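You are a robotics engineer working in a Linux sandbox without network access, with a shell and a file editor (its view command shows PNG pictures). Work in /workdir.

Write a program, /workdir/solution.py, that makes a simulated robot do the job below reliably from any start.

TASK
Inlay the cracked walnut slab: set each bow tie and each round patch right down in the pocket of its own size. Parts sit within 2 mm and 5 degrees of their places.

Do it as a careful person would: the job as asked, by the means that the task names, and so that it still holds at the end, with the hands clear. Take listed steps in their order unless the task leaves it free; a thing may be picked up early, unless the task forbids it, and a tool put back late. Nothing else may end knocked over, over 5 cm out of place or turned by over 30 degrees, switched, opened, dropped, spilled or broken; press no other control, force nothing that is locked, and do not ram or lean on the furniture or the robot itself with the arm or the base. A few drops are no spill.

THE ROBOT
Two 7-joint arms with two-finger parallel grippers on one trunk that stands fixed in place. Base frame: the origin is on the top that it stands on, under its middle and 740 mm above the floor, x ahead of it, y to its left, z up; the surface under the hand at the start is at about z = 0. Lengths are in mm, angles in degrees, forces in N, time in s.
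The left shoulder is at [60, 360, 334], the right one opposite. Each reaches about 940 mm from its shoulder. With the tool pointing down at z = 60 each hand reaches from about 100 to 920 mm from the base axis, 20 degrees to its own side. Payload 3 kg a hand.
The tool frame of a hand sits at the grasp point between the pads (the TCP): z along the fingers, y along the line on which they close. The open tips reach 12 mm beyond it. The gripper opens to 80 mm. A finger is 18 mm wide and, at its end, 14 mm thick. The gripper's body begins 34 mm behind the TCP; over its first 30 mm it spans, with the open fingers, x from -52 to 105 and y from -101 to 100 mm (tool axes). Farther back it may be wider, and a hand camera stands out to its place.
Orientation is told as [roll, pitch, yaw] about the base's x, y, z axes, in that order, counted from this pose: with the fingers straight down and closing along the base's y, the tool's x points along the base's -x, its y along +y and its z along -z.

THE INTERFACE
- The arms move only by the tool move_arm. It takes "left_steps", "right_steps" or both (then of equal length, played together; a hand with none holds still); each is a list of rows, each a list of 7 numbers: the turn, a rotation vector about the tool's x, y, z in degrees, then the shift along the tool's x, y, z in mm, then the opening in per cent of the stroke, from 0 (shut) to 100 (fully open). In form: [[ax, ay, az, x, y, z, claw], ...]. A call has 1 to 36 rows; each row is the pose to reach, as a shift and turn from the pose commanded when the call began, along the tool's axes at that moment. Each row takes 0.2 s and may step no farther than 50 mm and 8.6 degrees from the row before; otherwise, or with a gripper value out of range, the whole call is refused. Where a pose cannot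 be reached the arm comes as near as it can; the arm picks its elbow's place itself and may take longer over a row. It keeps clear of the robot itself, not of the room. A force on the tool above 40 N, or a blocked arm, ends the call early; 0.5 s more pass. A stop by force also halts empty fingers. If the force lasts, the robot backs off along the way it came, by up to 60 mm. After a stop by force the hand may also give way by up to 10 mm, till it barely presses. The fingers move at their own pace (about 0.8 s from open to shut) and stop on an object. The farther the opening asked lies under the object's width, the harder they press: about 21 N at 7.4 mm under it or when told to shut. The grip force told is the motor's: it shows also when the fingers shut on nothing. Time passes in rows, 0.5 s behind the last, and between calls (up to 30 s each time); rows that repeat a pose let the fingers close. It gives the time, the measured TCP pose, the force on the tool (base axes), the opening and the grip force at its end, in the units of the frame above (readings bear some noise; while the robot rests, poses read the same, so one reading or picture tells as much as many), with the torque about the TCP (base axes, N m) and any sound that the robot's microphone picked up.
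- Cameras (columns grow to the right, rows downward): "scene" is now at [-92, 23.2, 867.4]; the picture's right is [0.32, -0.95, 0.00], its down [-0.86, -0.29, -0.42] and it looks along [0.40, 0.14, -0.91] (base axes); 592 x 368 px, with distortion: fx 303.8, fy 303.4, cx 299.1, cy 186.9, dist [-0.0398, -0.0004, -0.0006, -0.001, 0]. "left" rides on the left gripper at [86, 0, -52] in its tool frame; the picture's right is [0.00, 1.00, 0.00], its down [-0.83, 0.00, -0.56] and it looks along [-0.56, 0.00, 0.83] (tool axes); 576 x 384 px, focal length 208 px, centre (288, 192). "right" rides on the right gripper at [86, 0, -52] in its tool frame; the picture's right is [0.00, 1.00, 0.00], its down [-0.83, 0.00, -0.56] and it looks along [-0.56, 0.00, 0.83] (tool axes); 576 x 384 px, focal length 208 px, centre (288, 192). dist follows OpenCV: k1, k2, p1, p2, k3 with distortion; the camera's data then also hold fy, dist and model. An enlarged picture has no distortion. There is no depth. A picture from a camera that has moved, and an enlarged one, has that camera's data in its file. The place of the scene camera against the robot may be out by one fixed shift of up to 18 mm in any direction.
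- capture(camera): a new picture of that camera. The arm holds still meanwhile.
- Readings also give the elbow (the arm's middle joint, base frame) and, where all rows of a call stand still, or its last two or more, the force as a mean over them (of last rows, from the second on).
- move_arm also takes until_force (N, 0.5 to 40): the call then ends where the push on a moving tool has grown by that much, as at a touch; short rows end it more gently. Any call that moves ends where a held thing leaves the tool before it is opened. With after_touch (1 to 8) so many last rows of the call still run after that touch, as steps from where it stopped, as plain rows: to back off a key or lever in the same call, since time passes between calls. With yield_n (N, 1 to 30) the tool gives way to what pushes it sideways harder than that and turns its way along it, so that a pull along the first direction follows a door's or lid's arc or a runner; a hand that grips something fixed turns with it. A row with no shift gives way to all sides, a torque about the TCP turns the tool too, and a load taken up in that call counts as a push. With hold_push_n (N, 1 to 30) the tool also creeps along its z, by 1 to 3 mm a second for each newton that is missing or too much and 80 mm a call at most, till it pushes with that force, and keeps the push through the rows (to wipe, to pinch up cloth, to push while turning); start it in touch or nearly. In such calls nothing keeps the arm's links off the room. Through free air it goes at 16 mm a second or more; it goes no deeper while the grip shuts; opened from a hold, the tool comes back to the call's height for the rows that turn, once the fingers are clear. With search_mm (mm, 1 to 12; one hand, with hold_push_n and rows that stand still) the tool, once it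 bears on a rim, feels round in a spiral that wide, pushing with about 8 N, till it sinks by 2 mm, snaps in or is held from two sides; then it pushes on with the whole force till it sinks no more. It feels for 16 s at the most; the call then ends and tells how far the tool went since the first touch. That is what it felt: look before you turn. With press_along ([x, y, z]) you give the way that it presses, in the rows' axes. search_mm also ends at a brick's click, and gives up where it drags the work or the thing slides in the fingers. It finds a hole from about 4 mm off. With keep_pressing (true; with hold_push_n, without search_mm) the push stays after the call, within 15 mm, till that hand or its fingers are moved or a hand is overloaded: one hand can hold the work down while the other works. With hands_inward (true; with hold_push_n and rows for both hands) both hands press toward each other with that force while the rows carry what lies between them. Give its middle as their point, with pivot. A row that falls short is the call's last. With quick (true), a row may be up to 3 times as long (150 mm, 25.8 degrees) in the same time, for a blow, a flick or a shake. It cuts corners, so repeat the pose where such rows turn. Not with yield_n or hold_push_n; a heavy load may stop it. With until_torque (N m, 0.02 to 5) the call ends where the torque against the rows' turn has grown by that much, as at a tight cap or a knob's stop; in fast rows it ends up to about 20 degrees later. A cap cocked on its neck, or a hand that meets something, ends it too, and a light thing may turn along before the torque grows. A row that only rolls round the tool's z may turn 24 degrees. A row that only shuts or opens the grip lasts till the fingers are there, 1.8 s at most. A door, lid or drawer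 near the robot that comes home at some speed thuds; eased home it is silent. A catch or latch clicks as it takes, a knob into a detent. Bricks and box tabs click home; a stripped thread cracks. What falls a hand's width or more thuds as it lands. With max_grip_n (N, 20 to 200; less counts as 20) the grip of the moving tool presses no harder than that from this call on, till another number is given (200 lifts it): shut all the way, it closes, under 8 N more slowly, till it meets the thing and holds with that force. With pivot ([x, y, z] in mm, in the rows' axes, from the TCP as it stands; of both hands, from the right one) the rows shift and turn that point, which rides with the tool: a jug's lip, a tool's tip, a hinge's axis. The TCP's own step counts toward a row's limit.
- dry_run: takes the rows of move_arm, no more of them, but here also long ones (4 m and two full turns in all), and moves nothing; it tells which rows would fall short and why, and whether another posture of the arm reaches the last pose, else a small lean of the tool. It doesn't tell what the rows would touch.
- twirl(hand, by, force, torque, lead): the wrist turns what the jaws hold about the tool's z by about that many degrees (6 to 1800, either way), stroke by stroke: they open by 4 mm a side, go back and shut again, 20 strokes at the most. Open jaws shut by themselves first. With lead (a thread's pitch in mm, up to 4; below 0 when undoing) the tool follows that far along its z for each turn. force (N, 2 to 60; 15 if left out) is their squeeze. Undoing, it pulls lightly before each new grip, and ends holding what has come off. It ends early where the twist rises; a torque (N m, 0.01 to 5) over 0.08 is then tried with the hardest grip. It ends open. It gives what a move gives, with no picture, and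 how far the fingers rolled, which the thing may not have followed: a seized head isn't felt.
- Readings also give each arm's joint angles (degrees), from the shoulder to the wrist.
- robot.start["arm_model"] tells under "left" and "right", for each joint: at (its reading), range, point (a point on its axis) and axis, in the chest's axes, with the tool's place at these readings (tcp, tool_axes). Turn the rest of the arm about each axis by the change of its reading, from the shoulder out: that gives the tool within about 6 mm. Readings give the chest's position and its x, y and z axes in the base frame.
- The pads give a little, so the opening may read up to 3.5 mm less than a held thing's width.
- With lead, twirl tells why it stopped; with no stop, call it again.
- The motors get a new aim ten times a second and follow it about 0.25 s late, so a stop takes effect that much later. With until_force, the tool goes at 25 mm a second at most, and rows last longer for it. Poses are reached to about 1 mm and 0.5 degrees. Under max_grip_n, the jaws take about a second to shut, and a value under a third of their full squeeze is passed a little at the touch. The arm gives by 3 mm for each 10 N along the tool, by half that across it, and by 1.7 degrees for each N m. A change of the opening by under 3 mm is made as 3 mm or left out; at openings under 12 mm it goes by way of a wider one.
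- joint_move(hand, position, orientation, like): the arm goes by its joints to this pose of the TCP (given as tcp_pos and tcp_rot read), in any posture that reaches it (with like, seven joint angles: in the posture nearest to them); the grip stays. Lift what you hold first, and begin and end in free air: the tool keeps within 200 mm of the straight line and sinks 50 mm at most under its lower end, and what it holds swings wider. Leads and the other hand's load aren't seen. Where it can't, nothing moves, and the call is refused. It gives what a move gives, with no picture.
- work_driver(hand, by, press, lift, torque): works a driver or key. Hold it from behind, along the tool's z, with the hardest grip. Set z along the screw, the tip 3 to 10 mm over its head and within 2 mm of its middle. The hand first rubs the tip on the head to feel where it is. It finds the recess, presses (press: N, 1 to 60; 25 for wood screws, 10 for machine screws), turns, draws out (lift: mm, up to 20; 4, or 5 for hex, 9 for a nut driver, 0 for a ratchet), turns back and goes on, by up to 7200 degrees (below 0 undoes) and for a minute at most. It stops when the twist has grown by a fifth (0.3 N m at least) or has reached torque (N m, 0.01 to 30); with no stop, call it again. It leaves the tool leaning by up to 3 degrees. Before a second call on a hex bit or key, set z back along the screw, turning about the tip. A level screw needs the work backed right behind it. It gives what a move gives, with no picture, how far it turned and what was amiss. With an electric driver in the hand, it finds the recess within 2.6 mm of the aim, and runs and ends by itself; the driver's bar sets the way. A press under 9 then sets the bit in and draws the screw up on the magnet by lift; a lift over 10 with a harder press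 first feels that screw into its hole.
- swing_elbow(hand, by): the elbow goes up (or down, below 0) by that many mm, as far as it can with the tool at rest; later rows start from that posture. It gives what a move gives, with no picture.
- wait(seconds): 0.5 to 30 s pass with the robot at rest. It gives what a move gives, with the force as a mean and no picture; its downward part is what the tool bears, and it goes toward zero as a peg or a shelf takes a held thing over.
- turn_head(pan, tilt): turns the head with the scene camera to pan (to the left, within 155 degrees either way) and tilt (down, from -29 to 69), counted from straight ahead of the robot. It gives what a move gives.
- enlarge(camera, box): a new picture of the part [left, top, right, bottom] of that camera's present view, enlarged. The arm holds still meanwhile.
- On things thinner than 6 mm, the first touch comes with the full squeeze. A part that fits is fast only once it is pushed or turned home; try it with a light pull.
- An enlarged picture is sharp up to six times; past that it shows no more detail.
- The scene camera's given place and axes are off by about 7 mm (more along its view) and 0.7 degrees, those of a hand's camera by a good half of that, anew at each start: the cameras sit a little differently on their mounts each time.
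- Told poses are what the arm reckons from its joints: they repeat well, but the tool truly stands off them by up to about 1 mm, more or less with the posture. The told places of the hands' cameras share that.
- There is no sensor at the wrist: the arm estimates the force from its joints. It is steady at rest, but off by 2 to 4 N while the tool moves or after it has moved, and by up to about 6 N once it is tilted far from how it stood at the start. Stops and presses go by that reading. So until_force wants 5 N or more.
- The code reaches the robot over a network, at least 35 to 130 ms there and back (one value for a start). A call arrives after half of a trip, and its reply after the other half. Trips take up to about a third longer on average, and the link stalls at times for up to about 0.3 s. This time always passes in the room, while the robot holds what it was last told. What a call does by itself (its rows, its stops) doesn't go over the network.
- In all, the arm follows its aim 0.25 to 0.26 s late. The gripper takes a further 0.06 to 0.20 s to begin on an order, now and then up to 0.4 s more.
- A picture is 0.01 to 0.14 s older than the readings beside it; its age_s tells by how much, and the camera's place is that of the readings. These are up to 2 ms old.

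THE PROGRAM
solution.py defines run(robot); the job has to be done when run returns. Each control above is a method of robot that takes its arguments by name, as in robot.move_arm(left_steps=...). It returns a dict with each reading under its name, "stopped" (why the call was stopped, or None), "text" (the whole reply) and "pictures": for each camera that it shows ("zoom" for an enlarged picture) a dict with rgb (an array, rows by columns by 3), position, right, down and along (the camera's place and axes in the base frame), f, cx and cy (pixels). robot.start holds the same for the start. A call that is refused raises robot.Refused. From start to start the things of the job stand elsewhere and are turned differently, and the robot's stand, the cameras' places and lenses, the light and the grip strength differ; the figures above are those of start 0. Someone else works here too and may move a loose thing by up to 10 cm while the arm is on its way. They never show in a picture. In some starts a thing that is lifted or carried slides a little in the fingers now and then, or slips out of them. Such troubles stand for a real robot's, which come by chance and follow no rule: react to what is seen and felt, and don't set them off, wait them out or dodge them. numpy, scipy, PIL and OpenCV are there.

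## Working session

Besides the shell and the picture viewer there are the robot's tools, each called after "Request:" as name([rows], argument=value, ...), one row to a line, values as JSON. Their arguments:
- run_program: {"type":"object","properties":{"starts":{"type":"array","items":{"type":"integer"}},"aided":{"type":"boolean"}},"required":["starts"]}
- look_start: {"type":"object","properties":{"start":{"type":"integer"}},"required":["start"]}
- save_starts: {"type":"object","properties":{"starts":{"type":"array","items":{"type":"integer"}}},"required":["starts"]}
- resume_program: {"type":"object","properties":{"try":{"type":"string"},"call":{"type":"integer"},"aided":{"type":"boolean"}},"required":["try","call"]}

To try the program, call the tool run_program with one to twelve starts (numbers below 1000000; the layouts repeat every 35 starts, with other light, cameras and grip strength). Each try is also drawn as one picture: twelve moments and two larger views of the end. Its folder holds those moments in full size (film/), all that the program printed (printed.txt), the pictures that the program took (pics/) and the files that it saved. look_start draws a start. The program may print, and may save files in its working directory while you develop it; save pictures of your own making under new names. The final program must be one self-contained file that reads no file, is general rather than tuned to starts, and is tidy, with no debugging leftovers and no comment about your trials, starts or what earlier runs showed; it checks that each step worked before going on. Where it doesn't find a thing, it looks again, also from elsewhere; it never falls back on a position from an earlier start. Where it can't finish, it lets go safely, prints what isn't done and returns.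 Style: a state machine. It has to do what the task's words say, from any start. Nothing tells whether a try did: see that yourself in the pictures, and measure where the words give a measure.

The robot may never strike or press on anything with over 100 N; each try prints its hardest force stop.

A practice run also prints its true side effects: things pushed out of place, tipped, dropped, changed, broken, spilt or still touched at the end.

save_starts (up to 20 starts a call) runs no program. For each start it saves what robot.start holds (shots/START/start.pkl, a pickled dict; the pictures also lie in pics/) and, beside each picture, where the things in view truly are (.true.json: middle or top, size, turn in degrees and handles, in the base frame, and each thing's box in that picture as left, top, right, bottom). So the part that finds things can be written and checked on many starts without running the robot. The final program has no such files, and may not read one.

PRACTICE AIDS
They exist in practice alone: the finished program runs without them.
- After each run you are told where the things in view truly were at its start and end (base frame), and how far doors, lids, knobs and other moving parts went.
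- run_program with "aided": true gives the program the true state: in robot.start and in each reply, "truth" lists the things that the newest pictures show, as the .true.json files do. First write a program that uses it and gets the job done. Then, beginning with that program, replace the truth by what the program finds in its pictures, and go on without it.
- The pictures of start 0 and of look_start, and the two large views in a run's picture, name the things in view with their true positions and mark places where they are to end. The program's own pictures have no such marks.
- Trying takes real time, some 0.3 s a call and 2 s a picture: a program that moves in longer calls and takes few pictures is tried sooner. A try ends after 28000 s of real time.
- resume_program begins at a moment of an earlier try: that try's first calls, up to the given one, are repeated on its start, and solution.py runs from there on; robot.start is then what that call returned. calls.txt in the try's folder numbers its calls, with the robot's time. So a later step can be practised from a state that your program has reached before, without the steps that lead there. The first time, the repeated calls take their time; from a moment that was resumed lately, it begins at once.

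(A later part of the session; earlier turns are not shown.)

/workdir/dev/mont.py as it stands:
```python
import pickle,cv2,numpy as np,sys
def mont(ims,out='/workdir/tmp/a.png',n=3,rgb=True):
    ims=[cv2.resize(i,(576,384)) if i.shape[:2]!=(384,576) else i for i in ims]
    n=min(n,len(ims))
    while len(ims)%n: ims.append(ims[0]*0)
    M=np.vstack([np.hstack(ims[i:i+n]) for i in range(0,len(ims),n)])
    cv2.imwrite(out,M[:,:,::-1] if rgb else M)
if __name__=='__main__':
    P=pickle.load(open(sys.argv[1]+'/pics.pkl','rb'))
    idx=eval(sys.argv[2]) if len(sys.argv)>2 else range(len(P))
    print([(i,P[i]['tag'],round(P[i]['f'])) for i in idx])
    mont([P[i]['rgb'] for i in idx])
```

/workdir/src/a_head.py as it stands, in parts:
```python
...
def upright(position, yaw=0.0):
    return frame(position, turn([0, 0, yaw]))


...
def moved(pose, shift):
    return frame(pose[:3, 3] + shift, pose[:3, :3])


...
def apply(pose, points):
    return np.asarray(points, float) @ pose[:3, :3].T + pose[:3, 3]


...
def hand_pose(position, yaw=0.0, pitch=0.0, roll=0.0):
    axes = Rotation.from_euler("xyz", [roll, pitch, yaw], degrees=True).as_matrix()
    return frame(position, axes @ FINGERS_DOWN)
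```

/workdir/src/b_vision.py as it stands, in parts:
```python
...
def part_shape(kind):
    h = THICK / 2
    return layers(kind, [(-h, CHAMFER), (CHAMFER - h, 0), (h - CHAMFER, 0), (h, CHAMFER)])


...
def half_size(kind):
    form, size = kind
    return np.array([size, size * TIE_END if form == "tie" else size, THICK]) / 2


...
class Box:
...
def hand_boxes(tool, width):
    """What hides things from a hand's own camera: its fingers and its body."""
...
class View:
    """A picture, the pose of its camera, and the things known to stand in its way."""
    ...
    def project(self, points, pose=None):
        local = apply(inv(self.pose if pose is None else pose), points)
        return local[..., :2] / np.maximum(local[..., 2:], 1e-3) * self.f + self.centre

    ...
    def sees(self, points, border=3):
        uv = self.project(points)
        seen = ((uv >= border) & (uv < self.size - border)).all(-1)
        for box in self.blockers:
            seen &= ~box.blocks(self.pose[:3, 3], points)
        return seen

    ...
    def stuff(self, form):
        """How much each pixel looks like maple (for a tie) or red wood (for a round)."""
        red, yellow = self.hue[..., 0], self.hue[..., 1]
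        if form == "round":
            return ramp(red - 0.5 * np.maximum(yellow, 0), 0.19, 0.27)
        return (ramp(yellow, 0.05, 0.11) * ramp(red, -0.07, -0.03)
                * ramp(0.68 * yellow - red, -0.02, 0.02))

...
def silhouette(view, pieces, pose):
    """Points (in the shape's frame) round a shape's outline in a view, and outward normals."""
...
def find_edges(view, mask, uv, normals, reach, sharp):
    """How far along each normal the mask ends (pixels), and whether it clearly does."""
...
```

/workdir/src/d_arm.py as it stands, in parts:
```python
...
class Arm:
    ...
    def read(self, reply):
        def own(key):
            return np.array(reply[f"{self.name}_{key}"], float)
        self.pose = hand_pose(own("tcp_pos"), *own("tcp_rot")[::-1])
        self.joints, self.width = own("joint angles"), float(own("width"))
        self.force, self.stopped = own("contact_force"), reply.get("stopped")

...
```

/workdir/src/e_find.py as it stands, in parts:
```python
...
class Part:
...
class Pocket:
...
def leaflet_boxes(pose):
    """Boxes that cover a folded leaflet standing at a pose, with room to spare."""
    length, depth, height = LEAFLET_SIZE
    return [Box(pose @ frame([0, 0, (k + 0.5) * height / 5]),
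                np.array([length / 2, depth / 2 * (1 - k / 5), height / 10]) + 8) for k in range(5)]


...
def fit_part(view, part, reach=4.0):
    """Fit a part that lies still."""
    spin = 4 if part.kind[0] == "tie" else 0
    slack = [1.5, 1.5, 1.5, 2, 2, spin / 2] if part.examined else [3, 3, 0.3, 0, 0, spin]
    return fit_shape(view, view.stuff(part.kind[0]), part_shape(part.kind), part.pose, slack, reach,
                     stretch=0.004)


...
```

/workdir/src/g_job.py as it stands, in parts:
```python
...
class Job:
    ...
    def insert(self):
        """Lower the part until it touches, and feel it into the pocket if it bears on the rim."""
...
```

```bash
cd /workdir; for r in 4 3 26; do echo "#### $r"; grep -nE "^[0-9]+ mm|REFUSED|TRACE|Stopped|Not seated|All parts|== (EXAMINE|CHECK|SURVEY|INSPECT)" runs/017_start$r/log.txt | cut -c1-200; done; ls -la --time-style=full-iso runs/017*/log.txt runs/017*/solution.py
```

```text
#### 4
60:== SURVEY 
265:72 mm bow tie: slipped out of the fingers
376:60 mm bow tie: no grip on it
391:== EXAMINE ('tie', 60)
415:== EXAMINE ('tie', 60)
418:#294 joint_move REFUSED it found no way there; nothing moved
487:#349 joint_move REFUSED it found no way there; nothing moved
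490:#352 joint_move REFUSED it found no way there; nothing moved
744:25 mm round patch: sits badly in the fingers
781:25 mm round patch: slipped out of the fingers
792:== EXAMINE ('round', 25)
834:25 mm round patch: no better place to put it down
843:== EXAMINE ('round', 25)
998:== INSPECT ('round', 20)
1004:All parts are seated.
#### 3
62:== SURVEY 
317:60 mm bow tie: no longer where it was
326:== EXAMINE ('tie', 60)
373:60 mm bow tie: no better place to put it down
447:60 mm bow tie: no longer where it was
456:== EXAMINE ('tie', 60)
473:60 mm bow tie: out of reach
499:#343 joint_move REFUSED it found no way there; nothing moved
501:#345 joint_move REFUSED it found no way there; nothing moved
819:== INSPECT ('round', 20)
824:== SURVEY ('round', 20)
856:60 mm bow tie: no longer where it was
865:== EXAMINE ('tie', 60)
882:60 mm bow tie: out of reach
884:== INSPECT ('tie', 60)
890:== SURVEY ('tie', 60)
924:60 mm bow tie: no longer where it was
933:== EXAMINE ('tie', 60)
950:60 mm bow tie: out of reach
952:== INSPECT ('tie', 60)
959:Not seated: 60 mm bow tie
#### 26
60:== SURVEY 
87:== EXAMINE 
100:#82 joint_move REFUSED it found no way there; nothing moved
108:== EXAMINE 
117:#95 joint_move REFUSED it found no way there; nothing moved
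121:#99 joint_move REFUSED it found no way there; nothing moved
125:#103 joint_move REFUSED it found no way there; nothing moved
187:84 mm bow tie: has shifted
210:84 mm bow tie: no better place to put it down
366:72 mm bow tie: slipped out of the fingers
375:== EXAMINE ('tie', 72)
394:== EXAMINE ('tie', 72)
417:== EXAMINE ('tie', 72)
436:== SURVEY ('tie', 72)
455:== EXAMINE ('tie', 72)
479:== EXAMINE ('tie', 72)
498:== EXAMINE ('tie', 72)
516:== EXAMINE ('tie', 72)
533:== EXAMINE ('tie', 72)
552:== SURVEY ('tie', 72)
577:== EXAMINE ('tie', 72)
601:== EXAMINE ('tie', 72)
623:== SURVEY ('tie', 72)
647:72 mm bow tie: not found
1053:== INSPECT ('round', 20)
1059:== SURVEY ('round', 20)
1085:== EXAMINE ('round', 20)
1109:== EXAMINE ('round', 20)
1131:== EXAMINE ('round', 20)
1155:== EXAMINE ('round', 20)
1171:== EXAMINE ('round', 20)
1193:== SURVEY ('tie', 72)
1215:== SURVEY ('tie', 72)
1238:72 mm bow tie: not found
1240:== INSPECT ('tie', 72)
1244:== SURVEY ('tie', 72)
1269:== EXAMINE ('tie', 72)
1292:== EXAMINE ('tie', 72)
1328:== EXAMINE ('tie', 60)
1347:== EXAMINE ('tie', 60)
1367:== SURVEY ('tie', 72)
1387:== EXAMINE ('tie', 72)
1409:== EXAMINE ('tie', 72)
1429:== SURVEY ('tie', 72)
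1454:== SURVEY ('tie', 72)
1477:== EXAMINE ('tie', 72)
1501:72 mm bow tie: not found
1503:== INSPECT ('tie', 72)
1509:Not seated: 72 mm bow tie
-rw-r--r-- 1 agent agent 143412 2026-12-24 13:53:47.566592079 +0000 runs/017_start26/log.txt
-rw-r--r-- 1 agent agent  86219 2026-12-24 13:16:12.165035830 +0000 runs/017_start26/solution.py
-rw-r--r-- 1 agent agent  92697 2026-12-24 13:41:28.402565063 +0000 runs/017_start3/log.txt
-rw-r--r-- 1 agent agent  86219 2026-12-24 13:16:12.276079293 +0000 runs/017_start3/solution.py
-rw-r--r-- 1 agent agent  98629 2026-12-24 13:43:12.138568855 +0000 runs/017_start4/log.txt
-rw-r--r-- 1 agent agent  86219 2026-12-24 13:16:12.392045746 +0000 runs/017_start4/solution.py
```

```bash
cd /workdir; sed -n 300,475p runs/017_start3/log.txt | cut -c1-230 | grep -v "^#.*joint"
```

```text
#209 t280.2 move_ r  [319.8, -107.9, 76.5] [0.0, -0.1, 6.9] F [0.6, -1.7, 0.7] w 0.0 q [31, 5, 12, 162, -5, 12, 41] 
#210 t282.4 move_ r {'until_force': 8} [319.6, -108.7, 62.1] [0.0, -0.1, 6.9] F [0.6, -1.0, 1.5] w 0.0 q [32, 9, 10, 162, -9, 10, 44] ['stopped in row 7 (right hand): the force on the tool changed by as much as was asked; the comm
#211 t283.6 move_ r {'hold_push_n': 18, 'press_along': [0.0017453283658983092, -0.0, 0.9999984769132878]} [319.7, -108.6, 62.0] [0.0, -0.1, 7.0] F [-2.8, -4.5, 16.9] w 0.0 q [32, 9, 10, 162, -9, 10, 44] 
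#212 t284.5 move_ r  [319.3, -108.6, 89.1] [0.0, -0.1, 6.9] F [0.4, -1.9, -1.0] w 0.0 q [30, 2, 13, 163, -2, 15, 39] 
== CHOOSE ('tie', 72)
  way left [392.3, 138.3, 17.0, 158.7] tilt 0 cost 71 w 60 76 taker left
== APPROACH ('tie', 60)
#220 t300.5 move_ l  [392.7, 137.8, 59.4] [0.2, 0.2, -21.2] F [-0.2, -0.8, 0.7] w 76.2 q [32, 13, 1, 155, -2, 12, 14] 
#221 enlarge left pic41
  fit fit_part [393.8 138.3  10.7] 69.0 seen 1.0 agree 0.39 scale 1.002
60 mm bow tie: no longer where it was
== RECOVER ('tie', 60)
#224 t304.8 move_ l  [411.0, 119.4, 241.8] [-0.1, 30.0, -45.1] F [-2.1, -0.2, -1.5] w 80.0 q [32, 4, 5, 126, -4, 80, -7] 
#225 enlarge left pic42
  strays [('tie', [392.0, 138.0, 11.0])] leaflet [594.7, -108.9, 26.5, 97.5]
  parts 8 [(60, [90.9, -489.3, 10.5, 64.6]), (48, [339.9, -492.2, 10.5, -79.6]), (48, [281.9, 151.4, 10.5, -89.0]), (35, [192.8, 149.3, 10.5, 0.0]), (30, [202.4, -553.3, 10.5, -0.0]), (25, [278.1, -616.1, 10.5, 0.0]), (20, [419.9,
== CHOOSE ('tie', 60)
== EXAMINE ('tie', 60)
#227 enlarge left pic43
#230 enlarge left pic44
#239 t325.5 move_ r  [426.4, 104.1, 157.5] [-0.1, -0.1, 134.9] F [-1.0, -0.6, 1.0] w 80.0 q [49, 21, 3, 118, -2, 41, -82] 
#240 enlarge right pic45
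#245 enlarge right pic46
  strays [] leaflet [594.7, -108.9, 26.5, 97.5]
  parts 9 [(60, [393.9, 138.7, 11.2, 69.7, 88]), (60, [90.9, -489.3, 10.5, 64.6]), (48, [339.9, -492.2, 10.5, -79.6]), (48, [281.9, 151.4, 10.5, -89.0]), (35, [192.8, 149.3, 10.5, 0.0]), (30, [202.4, -553.3, 10.5, -0.0]), (25, [27
== CHOOSE ('tie', 60)
  way right [386.1, 141.6, 19.4, -20.2] tilt 37 cost 45 w 60.0 76.0 taker left
== APPROACH ('tie', 60)
#249 t339.6 move_ r  [362.3, 150.2, 52.9] [0.4, 37.1, 160.0] F [1.8, -2.3, 0.9] w 75.9 q [67, 36, -1, 113, -57, 45, -47] 
#250 enlarge right pic47
  fit fit_part [393.7 138.5   9.1] 68.9 seen 1.0 agree 0.31 scale 0.998
== PICK ('tie', 60)
#251 t341.1 move_ r {'until_force': 10} [372.2, 147.1, 37.7] [-0.2, 36.0, 159.0] F [1.2, -2.4, 1.5] w 75.9 q [66, 38, -1, 112, -57, 43, -46] 
#252 t342.6 move_ r {'until_force': 10} [385.9, 141.4, 16.8] [-0.2, 35.5, 158.6] F [0.5, -2.5, 1.7] w 75.9 q [65, 41, -2, 111, -58, 41, -46] 
#253 t344.5 move_ r  [385.9, 141.4, 16.9] [-0.2, 35.5, 158.6] F [0.5, -2.6, 1.6] w 59.5 q [65, 41, -2, 111, -58, 41, -46] 
#254 t345.7 move_ r  [362.9, 149.5, 51.6] [-0.2, 36.0, 158.5] F [2.1, -1.5, -1.2] w 59.5 q [66, 36, 0, 113, -56, 45, -46] 
#255 enlarge right pic48
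  fit measure_in_hand [370.3 146.3  43.5] 68.3 seen 1.0 agree 0.18 scale 1.0
  fit measure_in_hand [370.3 146.3  43.4] 68.5 seen 0.92 agree 0.2 scale 1.0
  fit measure_in_hand [369.8 146.5  45. ] 68.8 seen 0.94 agree 0.2 scale 1.0
  fit measure_in_hand [370.9 146.1  44.2] 68.3 seen 0.92 agree 0.17 scale 1.0
  inhand [ 2.2 -0.  11.2] [ 0.823 -0.     0.568]
== SET_DOWN ('tie', 60)
#256 t351.6 move_ r {'until_force': 6} [363.4, 150.2, 16.6] [-0.2, 36.0, 158.6] F [1.0, -3.1, 1.5] w 59.5 q [66, 41, -1, 111, -58, 43, -44] ['stopped in row 8 (right hand): the force on the tool changed by as much as was asked; th
#257 t353.2 move_ r  [363.4, 150.2, 16.6] [-0.2, 36.0, 158.6] F [1.2, -3.3, 0.8] w 73.5 q [66, 41, -1, 111, -58, 43, -44] 
#258 t355.4 move_ r {'until_force': 15} [339.7, 158.8, 50.7] [-0.2, 36.0, 158.6] F [2.3, -2.4, 0.4] w 73.5 q [67, 36, 1, 113, -56, 46, -45] 
60 mm bow tie: no better place to put it down
  cpu 3.5
== RECOVER ('tie', 60)
#260 t358.9 move_ r  [389.5, 164.8, 241.2] [0.1, 30.0, 45.1] F [-0.2, -0.6, 2.2] w 80.0 q [54, 38, 4, 75, 4, 97, 11] 
#261 enlarge right pic49
  strays [] leaflet [594.7, -108.9, 26.5, 97.5]
  parts 9 [(60, [370.5, 147.5, 10.5, 68.7]), (60, [90.9, -489.3, 10.5, 64.6]), (48, [339.9, -492.2, 10.5, -79.6]), (48, [283.3, 152.1, 10.5, -89.4]), (35, [194.2, 150.3, 10.5, -0.0]), (30, [202.4, -553.3, 10.5, -0.0]), (25, [278.1
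== CHOOSE ('tie', 60)
  way left [370.5, 147.5, 23.5, -111.3] tilt 0 cost 38 w 13.6 29.6 taker None
== APPROACH ('tie', 60)
#271 t375.7 move_ l  [370.1, 148.2, 65.5] [-0.1, -0.1, 68.8] F [-1.0, -0.8, -1.0] w 30.0 q [35, 9, -1, 160, 0, 11, 103] 
#272 enlarge left pic50
  fit fit_part [369.9 147.5  10.9] 68.7 seen 1.0 agree 0.8 scale 1.007
== PICK ('tie', 60)
#273 t377.0 move_ l {'until_force': 10} [369.6, 147.7, 49.0] [-0.1, -0.1, 68.8] F [0.9, -1.5, 0.4] w 30.0 q [35, 13, -1, 159, 0, 8, 103] 
#274 t378.6 move_ l {'until_force': 10} [370.3, 146.3, 23.9] [0.4, 0.4, 68.8] F [1.4, -2.1, 1.6] w 30.0 q [36, 18, 0, 157, 7, 5, 98] 
#275 t379.7 move_ l  [370.3, 146.4, 24.0] [0.4, 0.4, 68.8] F [1.3, -2.1, 1.6] w 13.0 q [36, 18, 0, 157, 7, 5, 98] 
#276 t381.6 move_ l  [369.6, 148.1, 65.8] [0.0, -0.2, 68.4] F [-0.7, -1.1, -0.6] w 13.0 q [41, 9, -5, 160, 3, 11, 100] 
#277 enlarge left pic51
  fit measure_in_hand [369.6 148.5  53.3] 68.4 seen 0.63 agree 0.78 scale 1.0
  inhand [-0.3  0.2 12.5] [ 0.001  0.006 -1.   ]
== CARRY ('tie', 60)
== AIM ('tie', 60)
#284 enlarge left pic52
  fit measure_in_hand [ 311.5 -222.2   86.5] -170.4 seen 0.63 agree 0.86 scale 1.0
#285 enlarge left pic53
  fit fit_pocket [ 336.8 -216.9   39.2] 10.1 seen 0.73 agree 0.92 scale 1.0
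  inhand [-1.4  1.3 12.4] [ 0.004  0.004 -1.   ]
  pocket [336.8, -216.9, 39.0, 10.1] goal [337.9, -215.3, 51.9, 10.2]
== INSERT ('tie', 60)
#286 t392.8 move_ l  [337.9, -215.6, 82.1] [0.4, 0.2, -169.8] F [1.6, -1.6, 1.4] w 13.0 q [63, 36, 1, 107, -1, 37, -105] 
#287 t393.6 move_ l  [337.5, -215.6, 69.8] [0.3, 0.2, -169.8] F [-0.4, -1.1, 0.9] w 13.0 q [63, 37, 1, 107, -1, 36, -105] 
#288 t395.7 move_ l {'until_force': 7} [338.0, -215.6, 52.8] [0.3, 0.4, -169.8] F [0.0, -2.0, 1.9] w 13.0 q [63, 39, 1, 106, -2, 34, -104] ['stopped in row 6 (left hand): the force on the tool changed by as much as was asked; the 
#289 t396.9 move_ l {'hold_push_n': 14, 'press_along': [-0.006981260297961554, -0.00523583623467443, 0.9999619232868701]} [338.1, -215.9, 52.6] [0.0, 0.4, -169.8] F [-2.7, 0.4, 13.7] w 13.0 q [63, 39, 1, 106, -2, 35, -104] 
#290 t398.0 wait r {'seconds': 0.6} [490.2, -619.3, 429.9] [0.1, -0.1, -30.0] F [0.6, -0.5, 0.8] w 80.0 q [-31, -11, 0, 116, 0, 74, -1] 
#291 t399.6 move_ l  [338.1, -215.7, 52.6] [0.0, 0.5, -169.8] F [0.4, -0.9, 1.6] w 23.0 q [63, 39, 1, 106, -2, 35, -104] 
#292 t400.6 move_ l  [337.4, -214.2, 72.0] [0.0, 0.5, -169.8] F [0.8, -1.0, 0.6] w 23.0 q [63, 37, 2, 107, -2, 36, -104] 
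== PRESS ('tie', 60)
#293 t402.0 move_ l  [337.5, -214.4, 72.1] [0.0, 0.5, -169.8] F [0.8, -1.1, 0.8] w 0.0 q [63, 37, 2, 107, -2, 36, -104] 
#294 t403.8 move_ l {'until_force': 8} [337.1, -216.5, 62.2] [0.0, 0.4, -169.8] F [-0.7, -0.1, 0.8] w 0.0 q [63, 38, 2, 106, -2, 36, -104] ['stopped in row 5 (left hand): the force on the tool changed by as much as was asked; the 
#295 t404.9 move_ l {'hold_push_n': 18, 'press_along': [-0.006981260297961553, -0.0, 0.999975630705395]} [337.2, -216.6, 62.1] [0.1, 0.3, -169.8] F [-5.0, 9.0, 19.6] w 0.0 q [62, 38, 2, 106, -2, 36, -104] 
#296 t405.9 move_ l  [337.7, -216.7, 85.5] [0.1, 0.3, -169.8] F [0.3, -2.4, -0.3] w 0.0 q [62, 35, 2, 107, -3, 38, -104] 
== CHOOSE ('tie', 60)
  way right [78.0, -516.4, 19.9, 64.6] tilt 45 cost 187 w 22.8 38.8 taker left
== APPROACH ('tie', 60)
#307 t426.9 move_ r  [66.2, -543.5, 49.4] [0.0, 45.0, -115.6] F [1.7, -3.0, 0.1] w 39.3 q [-98, 10, 0, 164, 16, 51, 2] 
#308 enlarge right pic54
  fit fit_part [  91.4 -489.2   10.5] 64.6 seen 1.0 agree 0.46 scale 1.001
60 mm bow tie: no longer where it was
== RECOVER ('tie', 60)
#311 t431.8 move_ r  [91.3, -516.0, 241.7] [0.1, 30.0, -89.9] F [1.1, -2.9, 0.2] w 80.0 q [-62, -52, -24, 171, -10, 88, 21] 
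#312 enlarge right pic55
  strays [('tie', [91.0, -489.0, 10.0])] leaflet [594.7, -108.9, 26.5, 97.5]
  parts 7 [(48, [339.9, -492.2, 10.5, -79.6]), (48, [283.3, 152.1, 10.5, -89.4]), (35, [194.2, 150.3, 10.5, -0.0]), (30, [202.4, -553.3, 10.4, 0.0]), (25, [278.1, -616.1, 10.5, 0.0]), (20, [420.9, 215.5, 10.5, -0.0]), (20, [126.1,
== CHOOSE ('tie', 60)
== EXAMINE ('tie', 60)
#316 enlarge right pic56
#318 enlarge right pic57
#325 enlarge right pic58
  strays [] leaflet [594.7, -108.9, 26.5, 97.5]
  parts 8 [(60, [91.7, -490.4, 12.7, 64.2, 84]), (48, [339.9, -492.2, 10.5, -79.6]), (48, [283.3, 152.1, 10.5, -89.4]), (35, [194.2, 150.3, 10.5, -0.0]), (30, [202.4, -553.3, 10.4, 0.0]), (25, [278.1, -616.1, 10.5, 0.0]), (20, [42
== CHOOSE ('tie', 60)
60 mm bow tie: out of reach
== CHOOSE ('tie', 60)
  way left [283.3, 152.1, 23.5, 90.6] tilt 0 cost 142 w 11.7 27.7 taker None
```

```bash
cd /workdir; python3 dev/mont.py runs/017_start3 "[41,43,44,45,46,47,48,54,57]"
```

```text
[(41, '#221', 683), (43, '#227', 409), (44, '#230', 454), (45, '#240', 456), (46, '#245', 459), (47, '#250', 773), (48, '#255', 593), (54, '#308', 573), (57, '#318', 459)]
```

View /workdir/tmp/a.png

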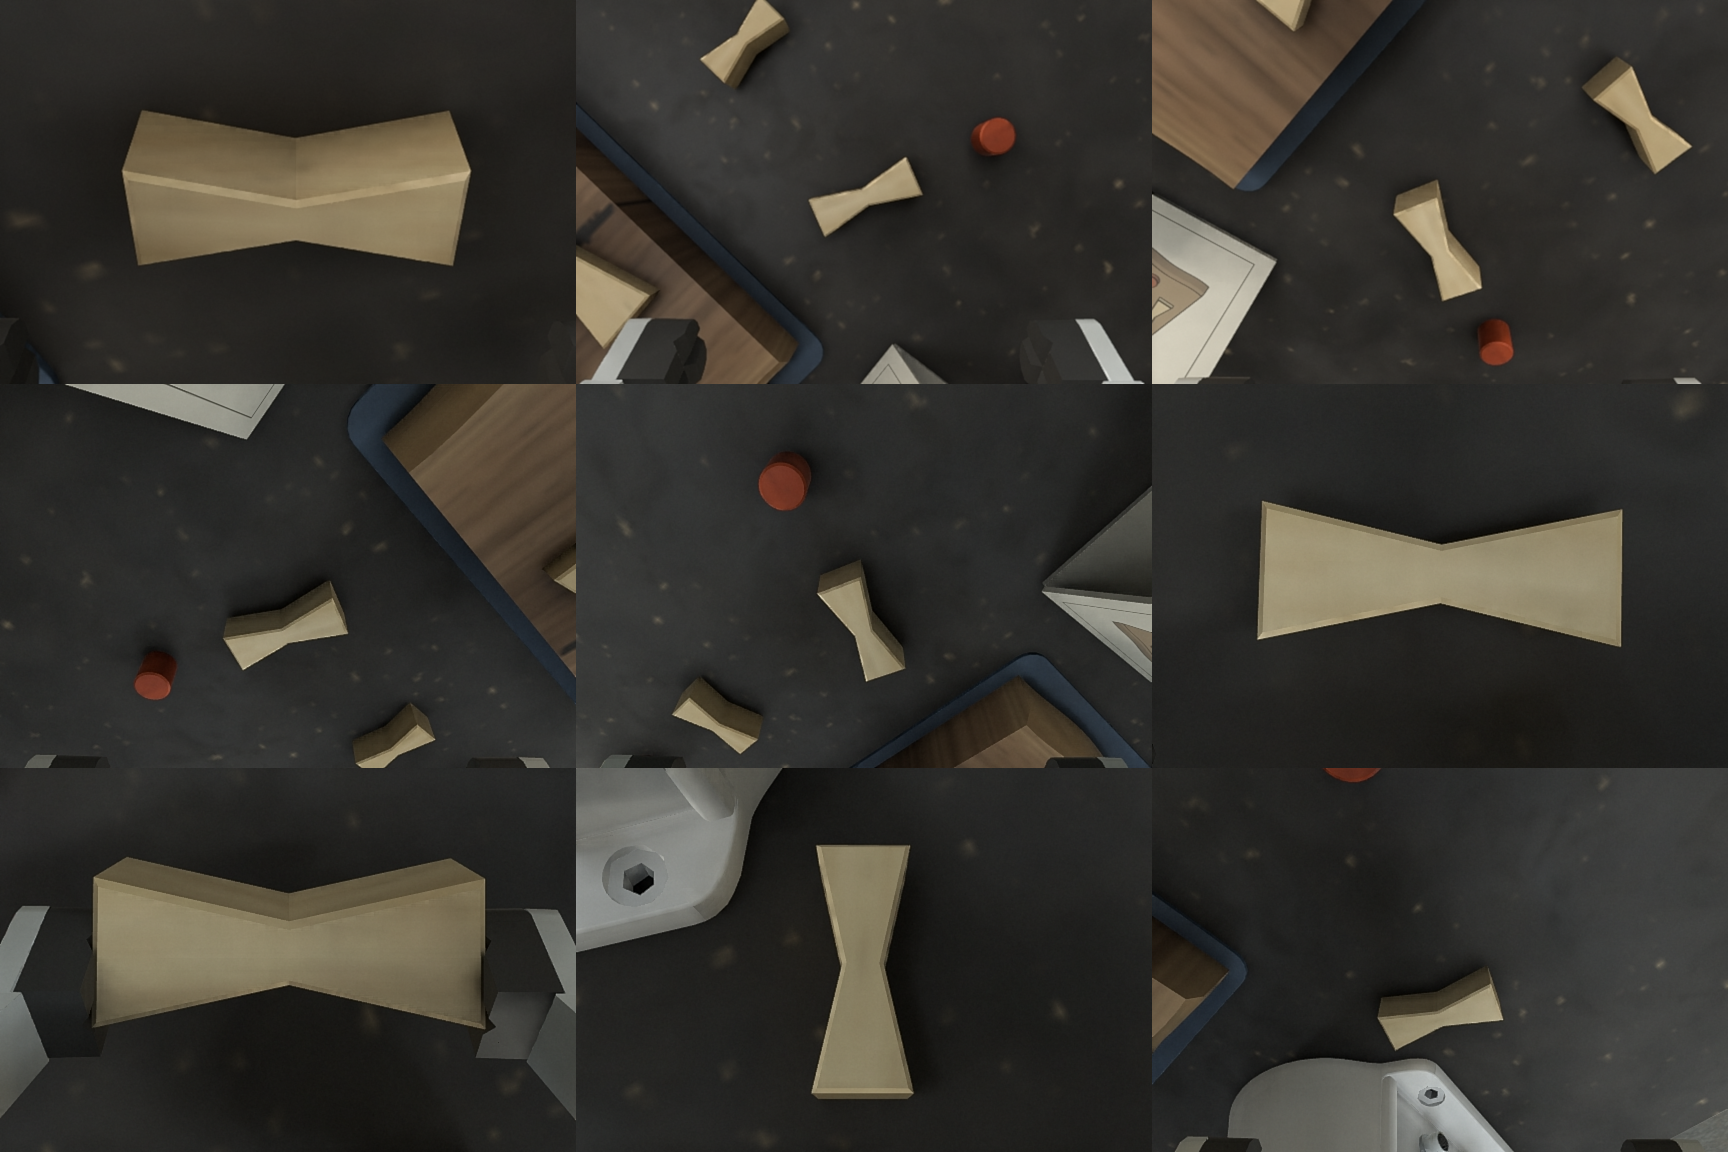

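```bash
cd /workdir; cat > dev/w0.py <<'EOF'
import pickle,glob,sys,time
for f in sorted(glob.glob('/workdir/src/[a-g]_*.py')): exec(compile(open(f).read(),f,'exec'))
sys.path.insert(0,'/workdir/dev')
from mont import mont
class Run:
    def __init__(s,d):
        s.P=pickle.load(open(f'/workdir/runs/{d}/pics.pkl','rb')); s.S=pickle.load(open(f'/workdir/runs/{d}/state.pkl','rb'))
    def state(s,i,after=False):
        if after: return next(st for n,k,st in s.S if k>i)
        return [st for n,k,st in s.S if k<=i][-1]
    def tool(s,i):
        p=s.P[i]; h=p['cam']; return hand_pose(p['read'][h+'_tcp_pos'],*p['read'][h+'_tcp_rot'][::-1])
    def view(s,i):
        p=s.P[i]; h=p['cam']; st=s.state(i); last=s.S[-1][2]
        bl=hand_boxes(s.tool(i),p['read'][h+'_width'])+[Box(q.pose,half_size(q.kind)+2) for q in s.seated(i)]+(leaflet_boxes(moved(last['leaflet'],[0,0,-26.5])) if last['leaflet'] is not None else [])
        return View(p,last['mount'][h],last['cast'][h],bl)
    def seated(s,i): return [Part(k,Pocket(k,T).seat) for k,T,f in s.state(i)['pockets'] if f]
    def parts(s,i): return [Part(k,T) for k,T in s.state(i)['parts']]
    def slab(s): return Box(s.S[-1][2]['slab'],np.array([235,133,19.5]))
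def overlay(v,kind,pose,z=2,col=(0,255,0),im=None,shape=None):
    if im is None: im=cv2.resize(v.rgb.astype(np.uint8),None,fx=z,fy=z,interpolation=cv2.INTER_CUBIC)
    pts,_=silhouette(v,shape or part_shape(kind),pose)
    for p,ok in zip(v.project(apply(pose,pts)),v.sees(apply(pose,pts))):
        cv2.circle(im,tuple(np.int32(np.round(((p+.5)*z-.5)*16))),20,col if ok else (255,0,255),-1,cv2.LINE_AA,4)
    return im
def save(ims,n=2,out='/workdir/tmp/a.png'):
    while len(ims)%n: ims.append(ims[0]*0)
    cv2.imwrite(out,np.vstack([np.hstack(ims[i:i+n]) for i in range(0,len(ims),n)])[:,:,::-1])
EOF
cat > dev/w1.py <<'EOF'
exec(open('/workdir/dev/w0.py').read())
R=Run('017_start3'); ims=[]
for i,pose in ((41,upright([393.8,138.3,10.5],69)),(54,upright([91.4,-489.2,10.5],64.6))):
    v=R.view(i); f=fit_part(v,Part(('tie',60),pose),6); print(f.agree,f.pose[:3,3])
    ims.append(overlay(v,('tie',60),f.pose)[120:700,150:1000])
save(ims)
EOF
python3 dev/w1.py
```

```text
0.40540540540540543 [393.77720801 138.29372431  10.62232175]
0.45695364238410596 [  91.34843807 -489.22060346   10.53741183]
```

View /workdir/tmp/a.png

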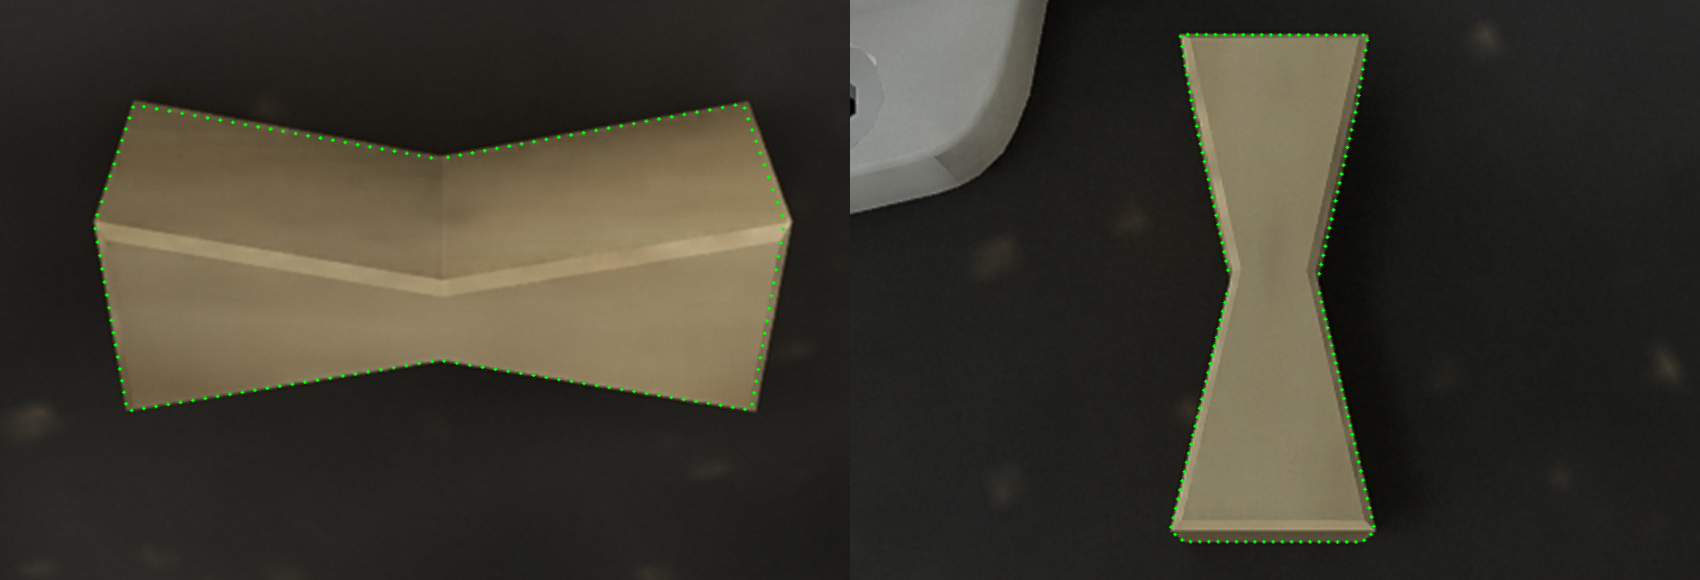

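```bash
cd /workdir; cat > dev/w1.py <<'EOF'
exec(open('/workdir/dev/w0.py').read())
R=Run('017_start3'); ims=[]
for i,pose in ((41,upright([393.8,138.3,10.5],69)),(54,upright([91.4,-489.2,10.5],64.6))):
    v=R.view(i); f=fit_part(v,Part(('tie',60),pose),6); print(f.agree,f.pose[:3,3])
    m=v.stuff('tie'); im=cv2.resize(np.uint8(np.dstack([m]*3)*200),None,fx=2,fy=2)
    pts,n=silhouette(v,part_shape(('tie',60)),f.pose); uv=v.project(apply(f.pose,pts))
    off,clear=find_edges(v,m,uv,n,3.0,True)
    for p,c in zip(uv+n*off[:,None],clear): cv2.circle(im,tuple(np.int32(np.round(((p+.5)*2-.5)*16))),30,(0,0,255) if c else (255,0,0),-1,cv2.LINE_AA,4)
    ims.append(overlay(v,('tie',60),f.pose,im=im)[120:700,150:1000])
    print(clear.mean(),np.round(off[::4],1))
    k=20; print([ (v.rgb[int(p[1]),int(p[0])].tolist(), v.hue[int(p[1]),int(p[0])].round(2).tolist()) for p in uv[k]+n[k]*np.arange(-4,14,2)[:,None]])
save(ims)
EOF
python3 dev/w1.py
```

```text
0.40540540540540543 [393.77720801 138.29372431  10.62232175]
0.5472972972972973 [ 3.2  3.3  2.9  2.6  0.5  1.   0.1  0.5  0.5 -0.   1.2  1.1  1.   1.
  0.9  0.7  3.1  3.4  3.5  0.6  0.4  1.   0.5  0.1 -0.   0.3  0.5  0.2
  1.   0.6  1.   2.4  2.1  1.9  2.1  1.7  1.7]
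[([144.0, 127.0, 93.0], [0.10000000149011612, 0.23999999463558197]), ([143.0, 126.0, 92.0], [0.09000000357627869, 0.23000000417232513]), ([134.0, 120.0, 95.0], [0.07999999821186066, 0.1899999976158142]), ([31.0, 26.0, 18.0], [0.09000000357627869, 0.20000000298023224]), ([32.0, 31.0, 28.0], [0.009999999776482582, 0.05000000074505806]), ([34.0, 33.0, 29.0], [0.009999999776482582, 0.03999999910593033]), ([33.0, 32.0, 29.0], [0.009999999776482582, 0.029999999329447746]), ([34.0, 32.0, 29.0], [0.009999999776482582, 0.03999999910593033]), ([33.0, 32.0, 28.0], [0.009999999776482582, 0.03999999910593033])]
0.45695364238410596 [  91.34843807 -489.22060346   10.53741183]
0.4503311258278146 [ 0.4  0.3  0.4  1.  -7.   0.3  1.   0.1  1.   0.1  1.   0.5  0.5  0.1
  0.3  0.3  0.2 -0.   0.   0.   0.1  0.1  0.1  0.5 -0.5  0.  -0.   1.
  0.5  0.5  0.1 -7.   1.   1.   1.   1.   1.   1. ]
[([102.0, 92.0, 69.0], [0.10000000149011612, 0.23000000417232513]), ([101.0, 94.0, 74.0], [0.07999999821186066, 0.20000000298023224]), ([72.0, 67.0, 54.0], [0.09000000357627869, 0.20000000298023224]), ([11.0, 9.0, 5.0], [0.10999999940395355, 0.27000001072883606]), ([14.0, 13.0, 11.0], [0.05000000074505806, 0.11999999731779099]), ([12.0, 12.0, 9.0], [0.03999999910593033, 0.12999999523162842]), ([13.0, 12.0, 9.0], [0.07000000029802322, 0.1599999964237213]), ([14.0, 14.0, 11.0], [0.05000000074505806, 0.14000000059604645]), ([14.0, 13.0, 10.0], [0.05999999865889549, 0.15000000596046448])]
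```

View /workdir/tmp/a.png

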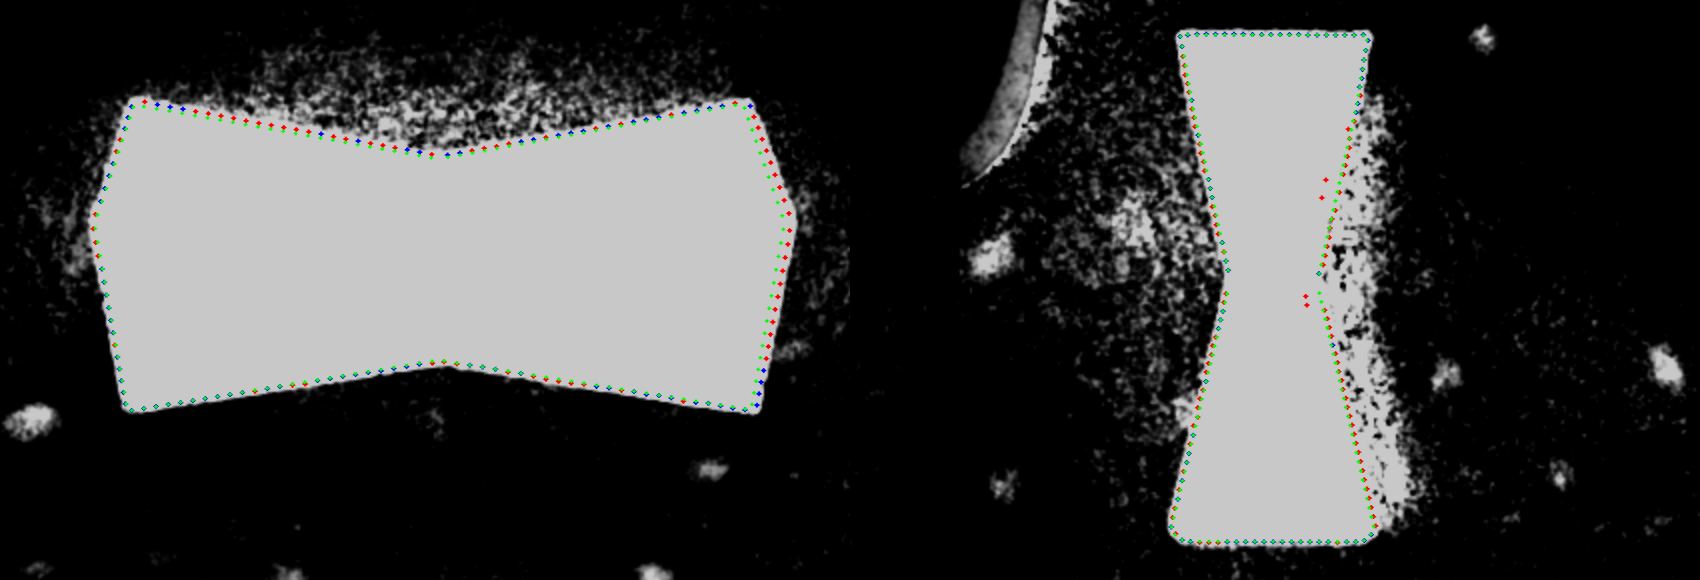

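```bash
cd /workdir; sed -n 362,500p runs/017_start4/log.txt | cut -c1-250 | grep -vE "^#[0-9]+ t[0-9.]+ joint.*\] $"
```

```text
#253 t364.0 move_ l  [386.5, -67.4, 85.2] [0.1, -1.1, -170.2] F [-1.7, 1.1, -2.8] w 0.0 q [51, 23, 2, 129, 1, 28, -119] 
== CHOOSE ('tie', 60)
  way left [148.0, -246.8, 18.9, 87.2] tilt 15 cost 86 w 13.6 29.6 taker left
== APPROACH ('tie', 60)
#256 t371.3 move_ l  [148.7, -235.6, 59.1] [0.0, -15.1, -92.8] F [-0.4, 1.3, -1.4] w 30.0 q [75, 32, 6, 125, 1, 8, -14] 
#257 enlarge left pic47
  fit fit_part [ 145.8 -248.    10.8] 87.1 seen 1.0 agree 0.84 scale 1.004
== PICK ('tie', 60)
#258 t372.8 move_ l {'until_force': 10} [145.9, -241.6, 44.0] [0.0, -15.1, -92.8] F [-0.3, 0.8, -3.3] w 30.0 q [76, 35, 6, 123, 1, 8, -14] 
#259 t373.7 move_ l {'until_force': 10} [145.9, -242.8, 39.8] [0.0, -15.1, -92.8] F [-1.0, 1.8, -2.0] w 30.0 q [76, 36, 6, 122, 1, 7, -14] ["left hand out of reach, approached as far as the arm can: row 1 (row 1: the arm would meet the robot's body; 
#260 t374.7 move_ l  [146.0, -242.9, 39.9] [0.0, -15.1, -92.8] F [-1.0, 1.7, -2.2] w 30.0 q [76, 36, 6, 122, 1, 7, -14] 
#261 t375.5 move_ l  [147.0, -237.1, 59.8] [0.0, -15.1, -92.8] F [-0.1, 0.4, -2.8] w 30.0 q [75, 32, 6, 125, 1, 8, -14] 
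60 mm bow tie: no grip on it
== RECOVER ('tie', 60)
#270 t391.4 move_ r  [164.9, -230.4, 241.1] [0.0, 30.1, 44.9] F [1.6, 2.3, 0.9] w 79.6 q [48, -46, 1, 170, 2, 86, 3] 
#271 enlarge right pic48
  strays [('tie', [238.0, -85.0, 50.0]), ('tie', [147.0, -247.0, 11.0])] leaflet [661.3, 35.2, 26.5, 92.0]
  parts 7 [(48, [388.3, -359.8, 10.5, -84.3]), (48, [286.8, 283.2, 10.5, -92.6]), (35, [329.1, 344.3, 10.5, 0.0]), (30, [299.6, -477.7, 10.5, 0.0]), (25, [435.5, -324.5, 10.5, 0.0]), (20, [466.6, 307.3, 10.5, 0.0]), (20, [250.3, 385.3, 10.5, -0.0])]
== CHOOSE ('tie', 60)
== EXAMINE ('tie', 60)
#273 enlarge right pic49
#277 enlarge right pic50
#285 t416.5 move_ l  [203.5, -50.2, 196.6] [-0.1, 0.0, -44.9] F [-0.5, 1.7, -2.1] w 80.0 q [60, -7, 11, 149, 2, 38, 24] 
#286 enlarge left pic51
#291 enlarge left pic52
  strays [('tie', [147.0, -247.0, 11.0])] leaflet [661.3, 35.2, 26.5, 92.0]
  parts 7 [(48, [388.3, -359.8, 10.5, -84.3]), (48, [286.8, 283.2, 10.5, -92.6]), (35, [329.1, 344.3, 10.5, 0.0]), (30, [299.6, -477.7, 10.5, 0.0]), (25, [435.5, -324.5, 10.5, 0.0]), (20, [466.6, 307.3, 10.5, 0.0]), (20, [250.3, 385.3, 10.5, -0.0])]
== CHOOSE ('tie', 60)
== EXAMINE ('tie', 60)
#294 joint_move REFUSED it found no way there; nothing moved
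#295 t430.6 wait r {'seconds': 0.6} [489.9, -619.1, 429.9] [-0.2, 0.1, -30.0] F [0.6, 0.9, -1.0] w 79.6 q [-31, -11, 0, 116, 0, 75, -1] 
#303 enlarge right pic53
#307 enlarge right pic54
#314 enlarge right pic55
#321 enlarge right pic56
  strays [] leaflet [661.3, 35.2, 26.5, 92.0]
  parts 8 [(60, [148.0, -246.3, 11.7, -93.1, 8]), (48, [388.3, -359.8, 10.5, -84.3]), (48, [286.8, 283.2, 10.5, -92.6]), (35, [329.1, 344.3, 10.5, 0.0]), (30, [299.6, -477.7, 10.5, 0.0]), (25, [435.5, -324.5, 10.5, 0.0]), (20, [466.6, 307.3, 10.5, 0.
== CHOOSE ('tie', 60)
  way left [146.7, -246.2, 21.0, 82.2] tilt 31 cost 117 w 13.6 29.6 taker left
== APPROACH ('tie', 60)
#332 t496.4 move_ l  [142.6, -225.0, 56.8] [9.4, -29.5, -97.6] F [0.9, 1.4, -2.3] w 29.8 q [88, 35, -6, 133, -4, -18, -7] 
#333 enlarge left pic57
  fit fit_part [ 145.8 -247.1   11.4] -92.8 seen 1.0 agree 0.81 scale 0.999
== PICK ('tie', 60)
#334 t498.1 move_ l {'until_force': 10} [145.9, -234.9, 42.7] [0.3, -30.0, -93.3] F [-0.4, 0.8, -2.3] w 29.8 q [70, 38, 8, 130, -13, -16, -5] 
#335 t499.7 move_ l {'until_force': 10} [145.9, -246.5, 21.0] [0.3, -29.8, -92.8] F [0.7, 2.6, -1.6] w 29.8 q [71, 42, 7, 126, -12, -17, -5] 
#336 t501.2 move_ l  [146.1, -246.3, 21.1] [0.3, -29.9, -92.8] F [0.8, 2.1, -1.5] w 14.0 q [71, 42, 7, 126, -12, -17, -5] 
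#337 t502.4 move_ l  [146.1, -226.5, 56.5] [0.3, -29.8, -92.8] F [0.2, 0.4, -1.5] w 14.0 q [69, 35, 9, 132, -13, -16, -4] 
#338 enlarge left pic58
  fit measure_in_hand [ 146.3 -227.6   47.3] -93.3 seen 0.95 agree 0.77 scale 1.0
  inhand [3.6 0.2 8.6] [-0.499  0.004 -0.867]
== SET_DOWN ('tie', 60)
#342 enlarge left pic59
  fit measure_in_hand [ 139.4 -161.4   65.3] -89.6 seen 0.94 agree 0.77 scale 1.0
#343 t513.0 move_ l {'until_force': 10} [140.5, -160.6, 31.7] [0.3, -30.1, -89.8] F [0.3, 1.5, -1.9] w 14.0 q [91, 32, -4, 122, 144, 5, -145] 
#344 t515.0 move_ l {'until_force': 6} [140.3, -161.7, 21.1] [0.3, -30.1, -89.8] F [-0.1, 1.2, -0.7] w 14.0 q [92, 34, -6, 121, 144, 7, -145] ['stopped in row 6 (left hand): the force on the tool changed by as much as was asked; the commanded pose no
#345 t516.3 wait r {'seconds': 0.6} [490.0, -619.5, 429.7] [-0.1, 0.0, -30.0] F [2.1, 1.3, -0.8] w 79.6 q [-30, -11, -1, 116, 0, 74, -1] 
#346 t517.5 move_ l  [140.5, -160.7, 21.0] [0.3, -30.1, -89.8] F [-0.9, 1.1, -1.6] w 30.0 q [92, 34, -6, 121, 144, 7, -145] 
#347 t518.4 move_ l  [140.3, -150.7, 37.8] [0.3, -30.2, -89.8] F [-0.3, -1.2, -2.6] w 30.0 q [92, 31, -6, 124, 144, 6, -145] 
#348 t519.4 move_ l  [140.3, -161.1, 75.5] [0.3, -29.7, -89.3] F [-0.1, 1.6, -2.6] w 30.0 q [86, 26, 1, 124, 136, 0, -138] 
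== CHOOSE ('tie', 60)
  way left [140.0, -161.7, 23.5, 90.0] tilt 0 cost 2 w 13.6 29.6 taker None
== APPROACH ('tie', 60)
#349 joint_move REFUSED it found no way there; nothing moved
#350 t520.9 wait r {'seconds': 0.6} [490.0, -619.5, 429.7] [-0.1, 0.0, -30.0] F [1.5, 1.3, -0.5] w 79.6 q [-30, -11, -1, 116, 0, 74, -1] 
#352 joint_move REFUSED it found no way there; nothing moved
#353 t523.6 wait r {'seconds': 0.6} [490.0, -619.4, 429.7] [-0.1, 0.0, -30.0] F [1.5, 1.3, -0.5] w 79.6 q [-30, -11, -1, 116, 0, 74, -1] 
#358 t531.8 move_ l  [140.2, -161.8, 65.1] [0.0, 0.0, -89.9] F [-0.4, -0.4, -0.9] w 30.0 q [81, 24, 0, 131, 0, 24, -9] 
#359 enlarge left pic60
  fit fit_part [ 140.1 -162.8   10.7] -90.0 seen 1.0 agree 0.72 scale 1.004
== PICK ('tie', 60)
#360 t533.2 move_ l {'until_force': 10} [140.0, -163.2, 49.2] [0.0, 0.0, -89.9] F [-1.5, 0.9, -1.1] w 30.0 q [81, 27, 0, 130, 0, 23, -8] 
```

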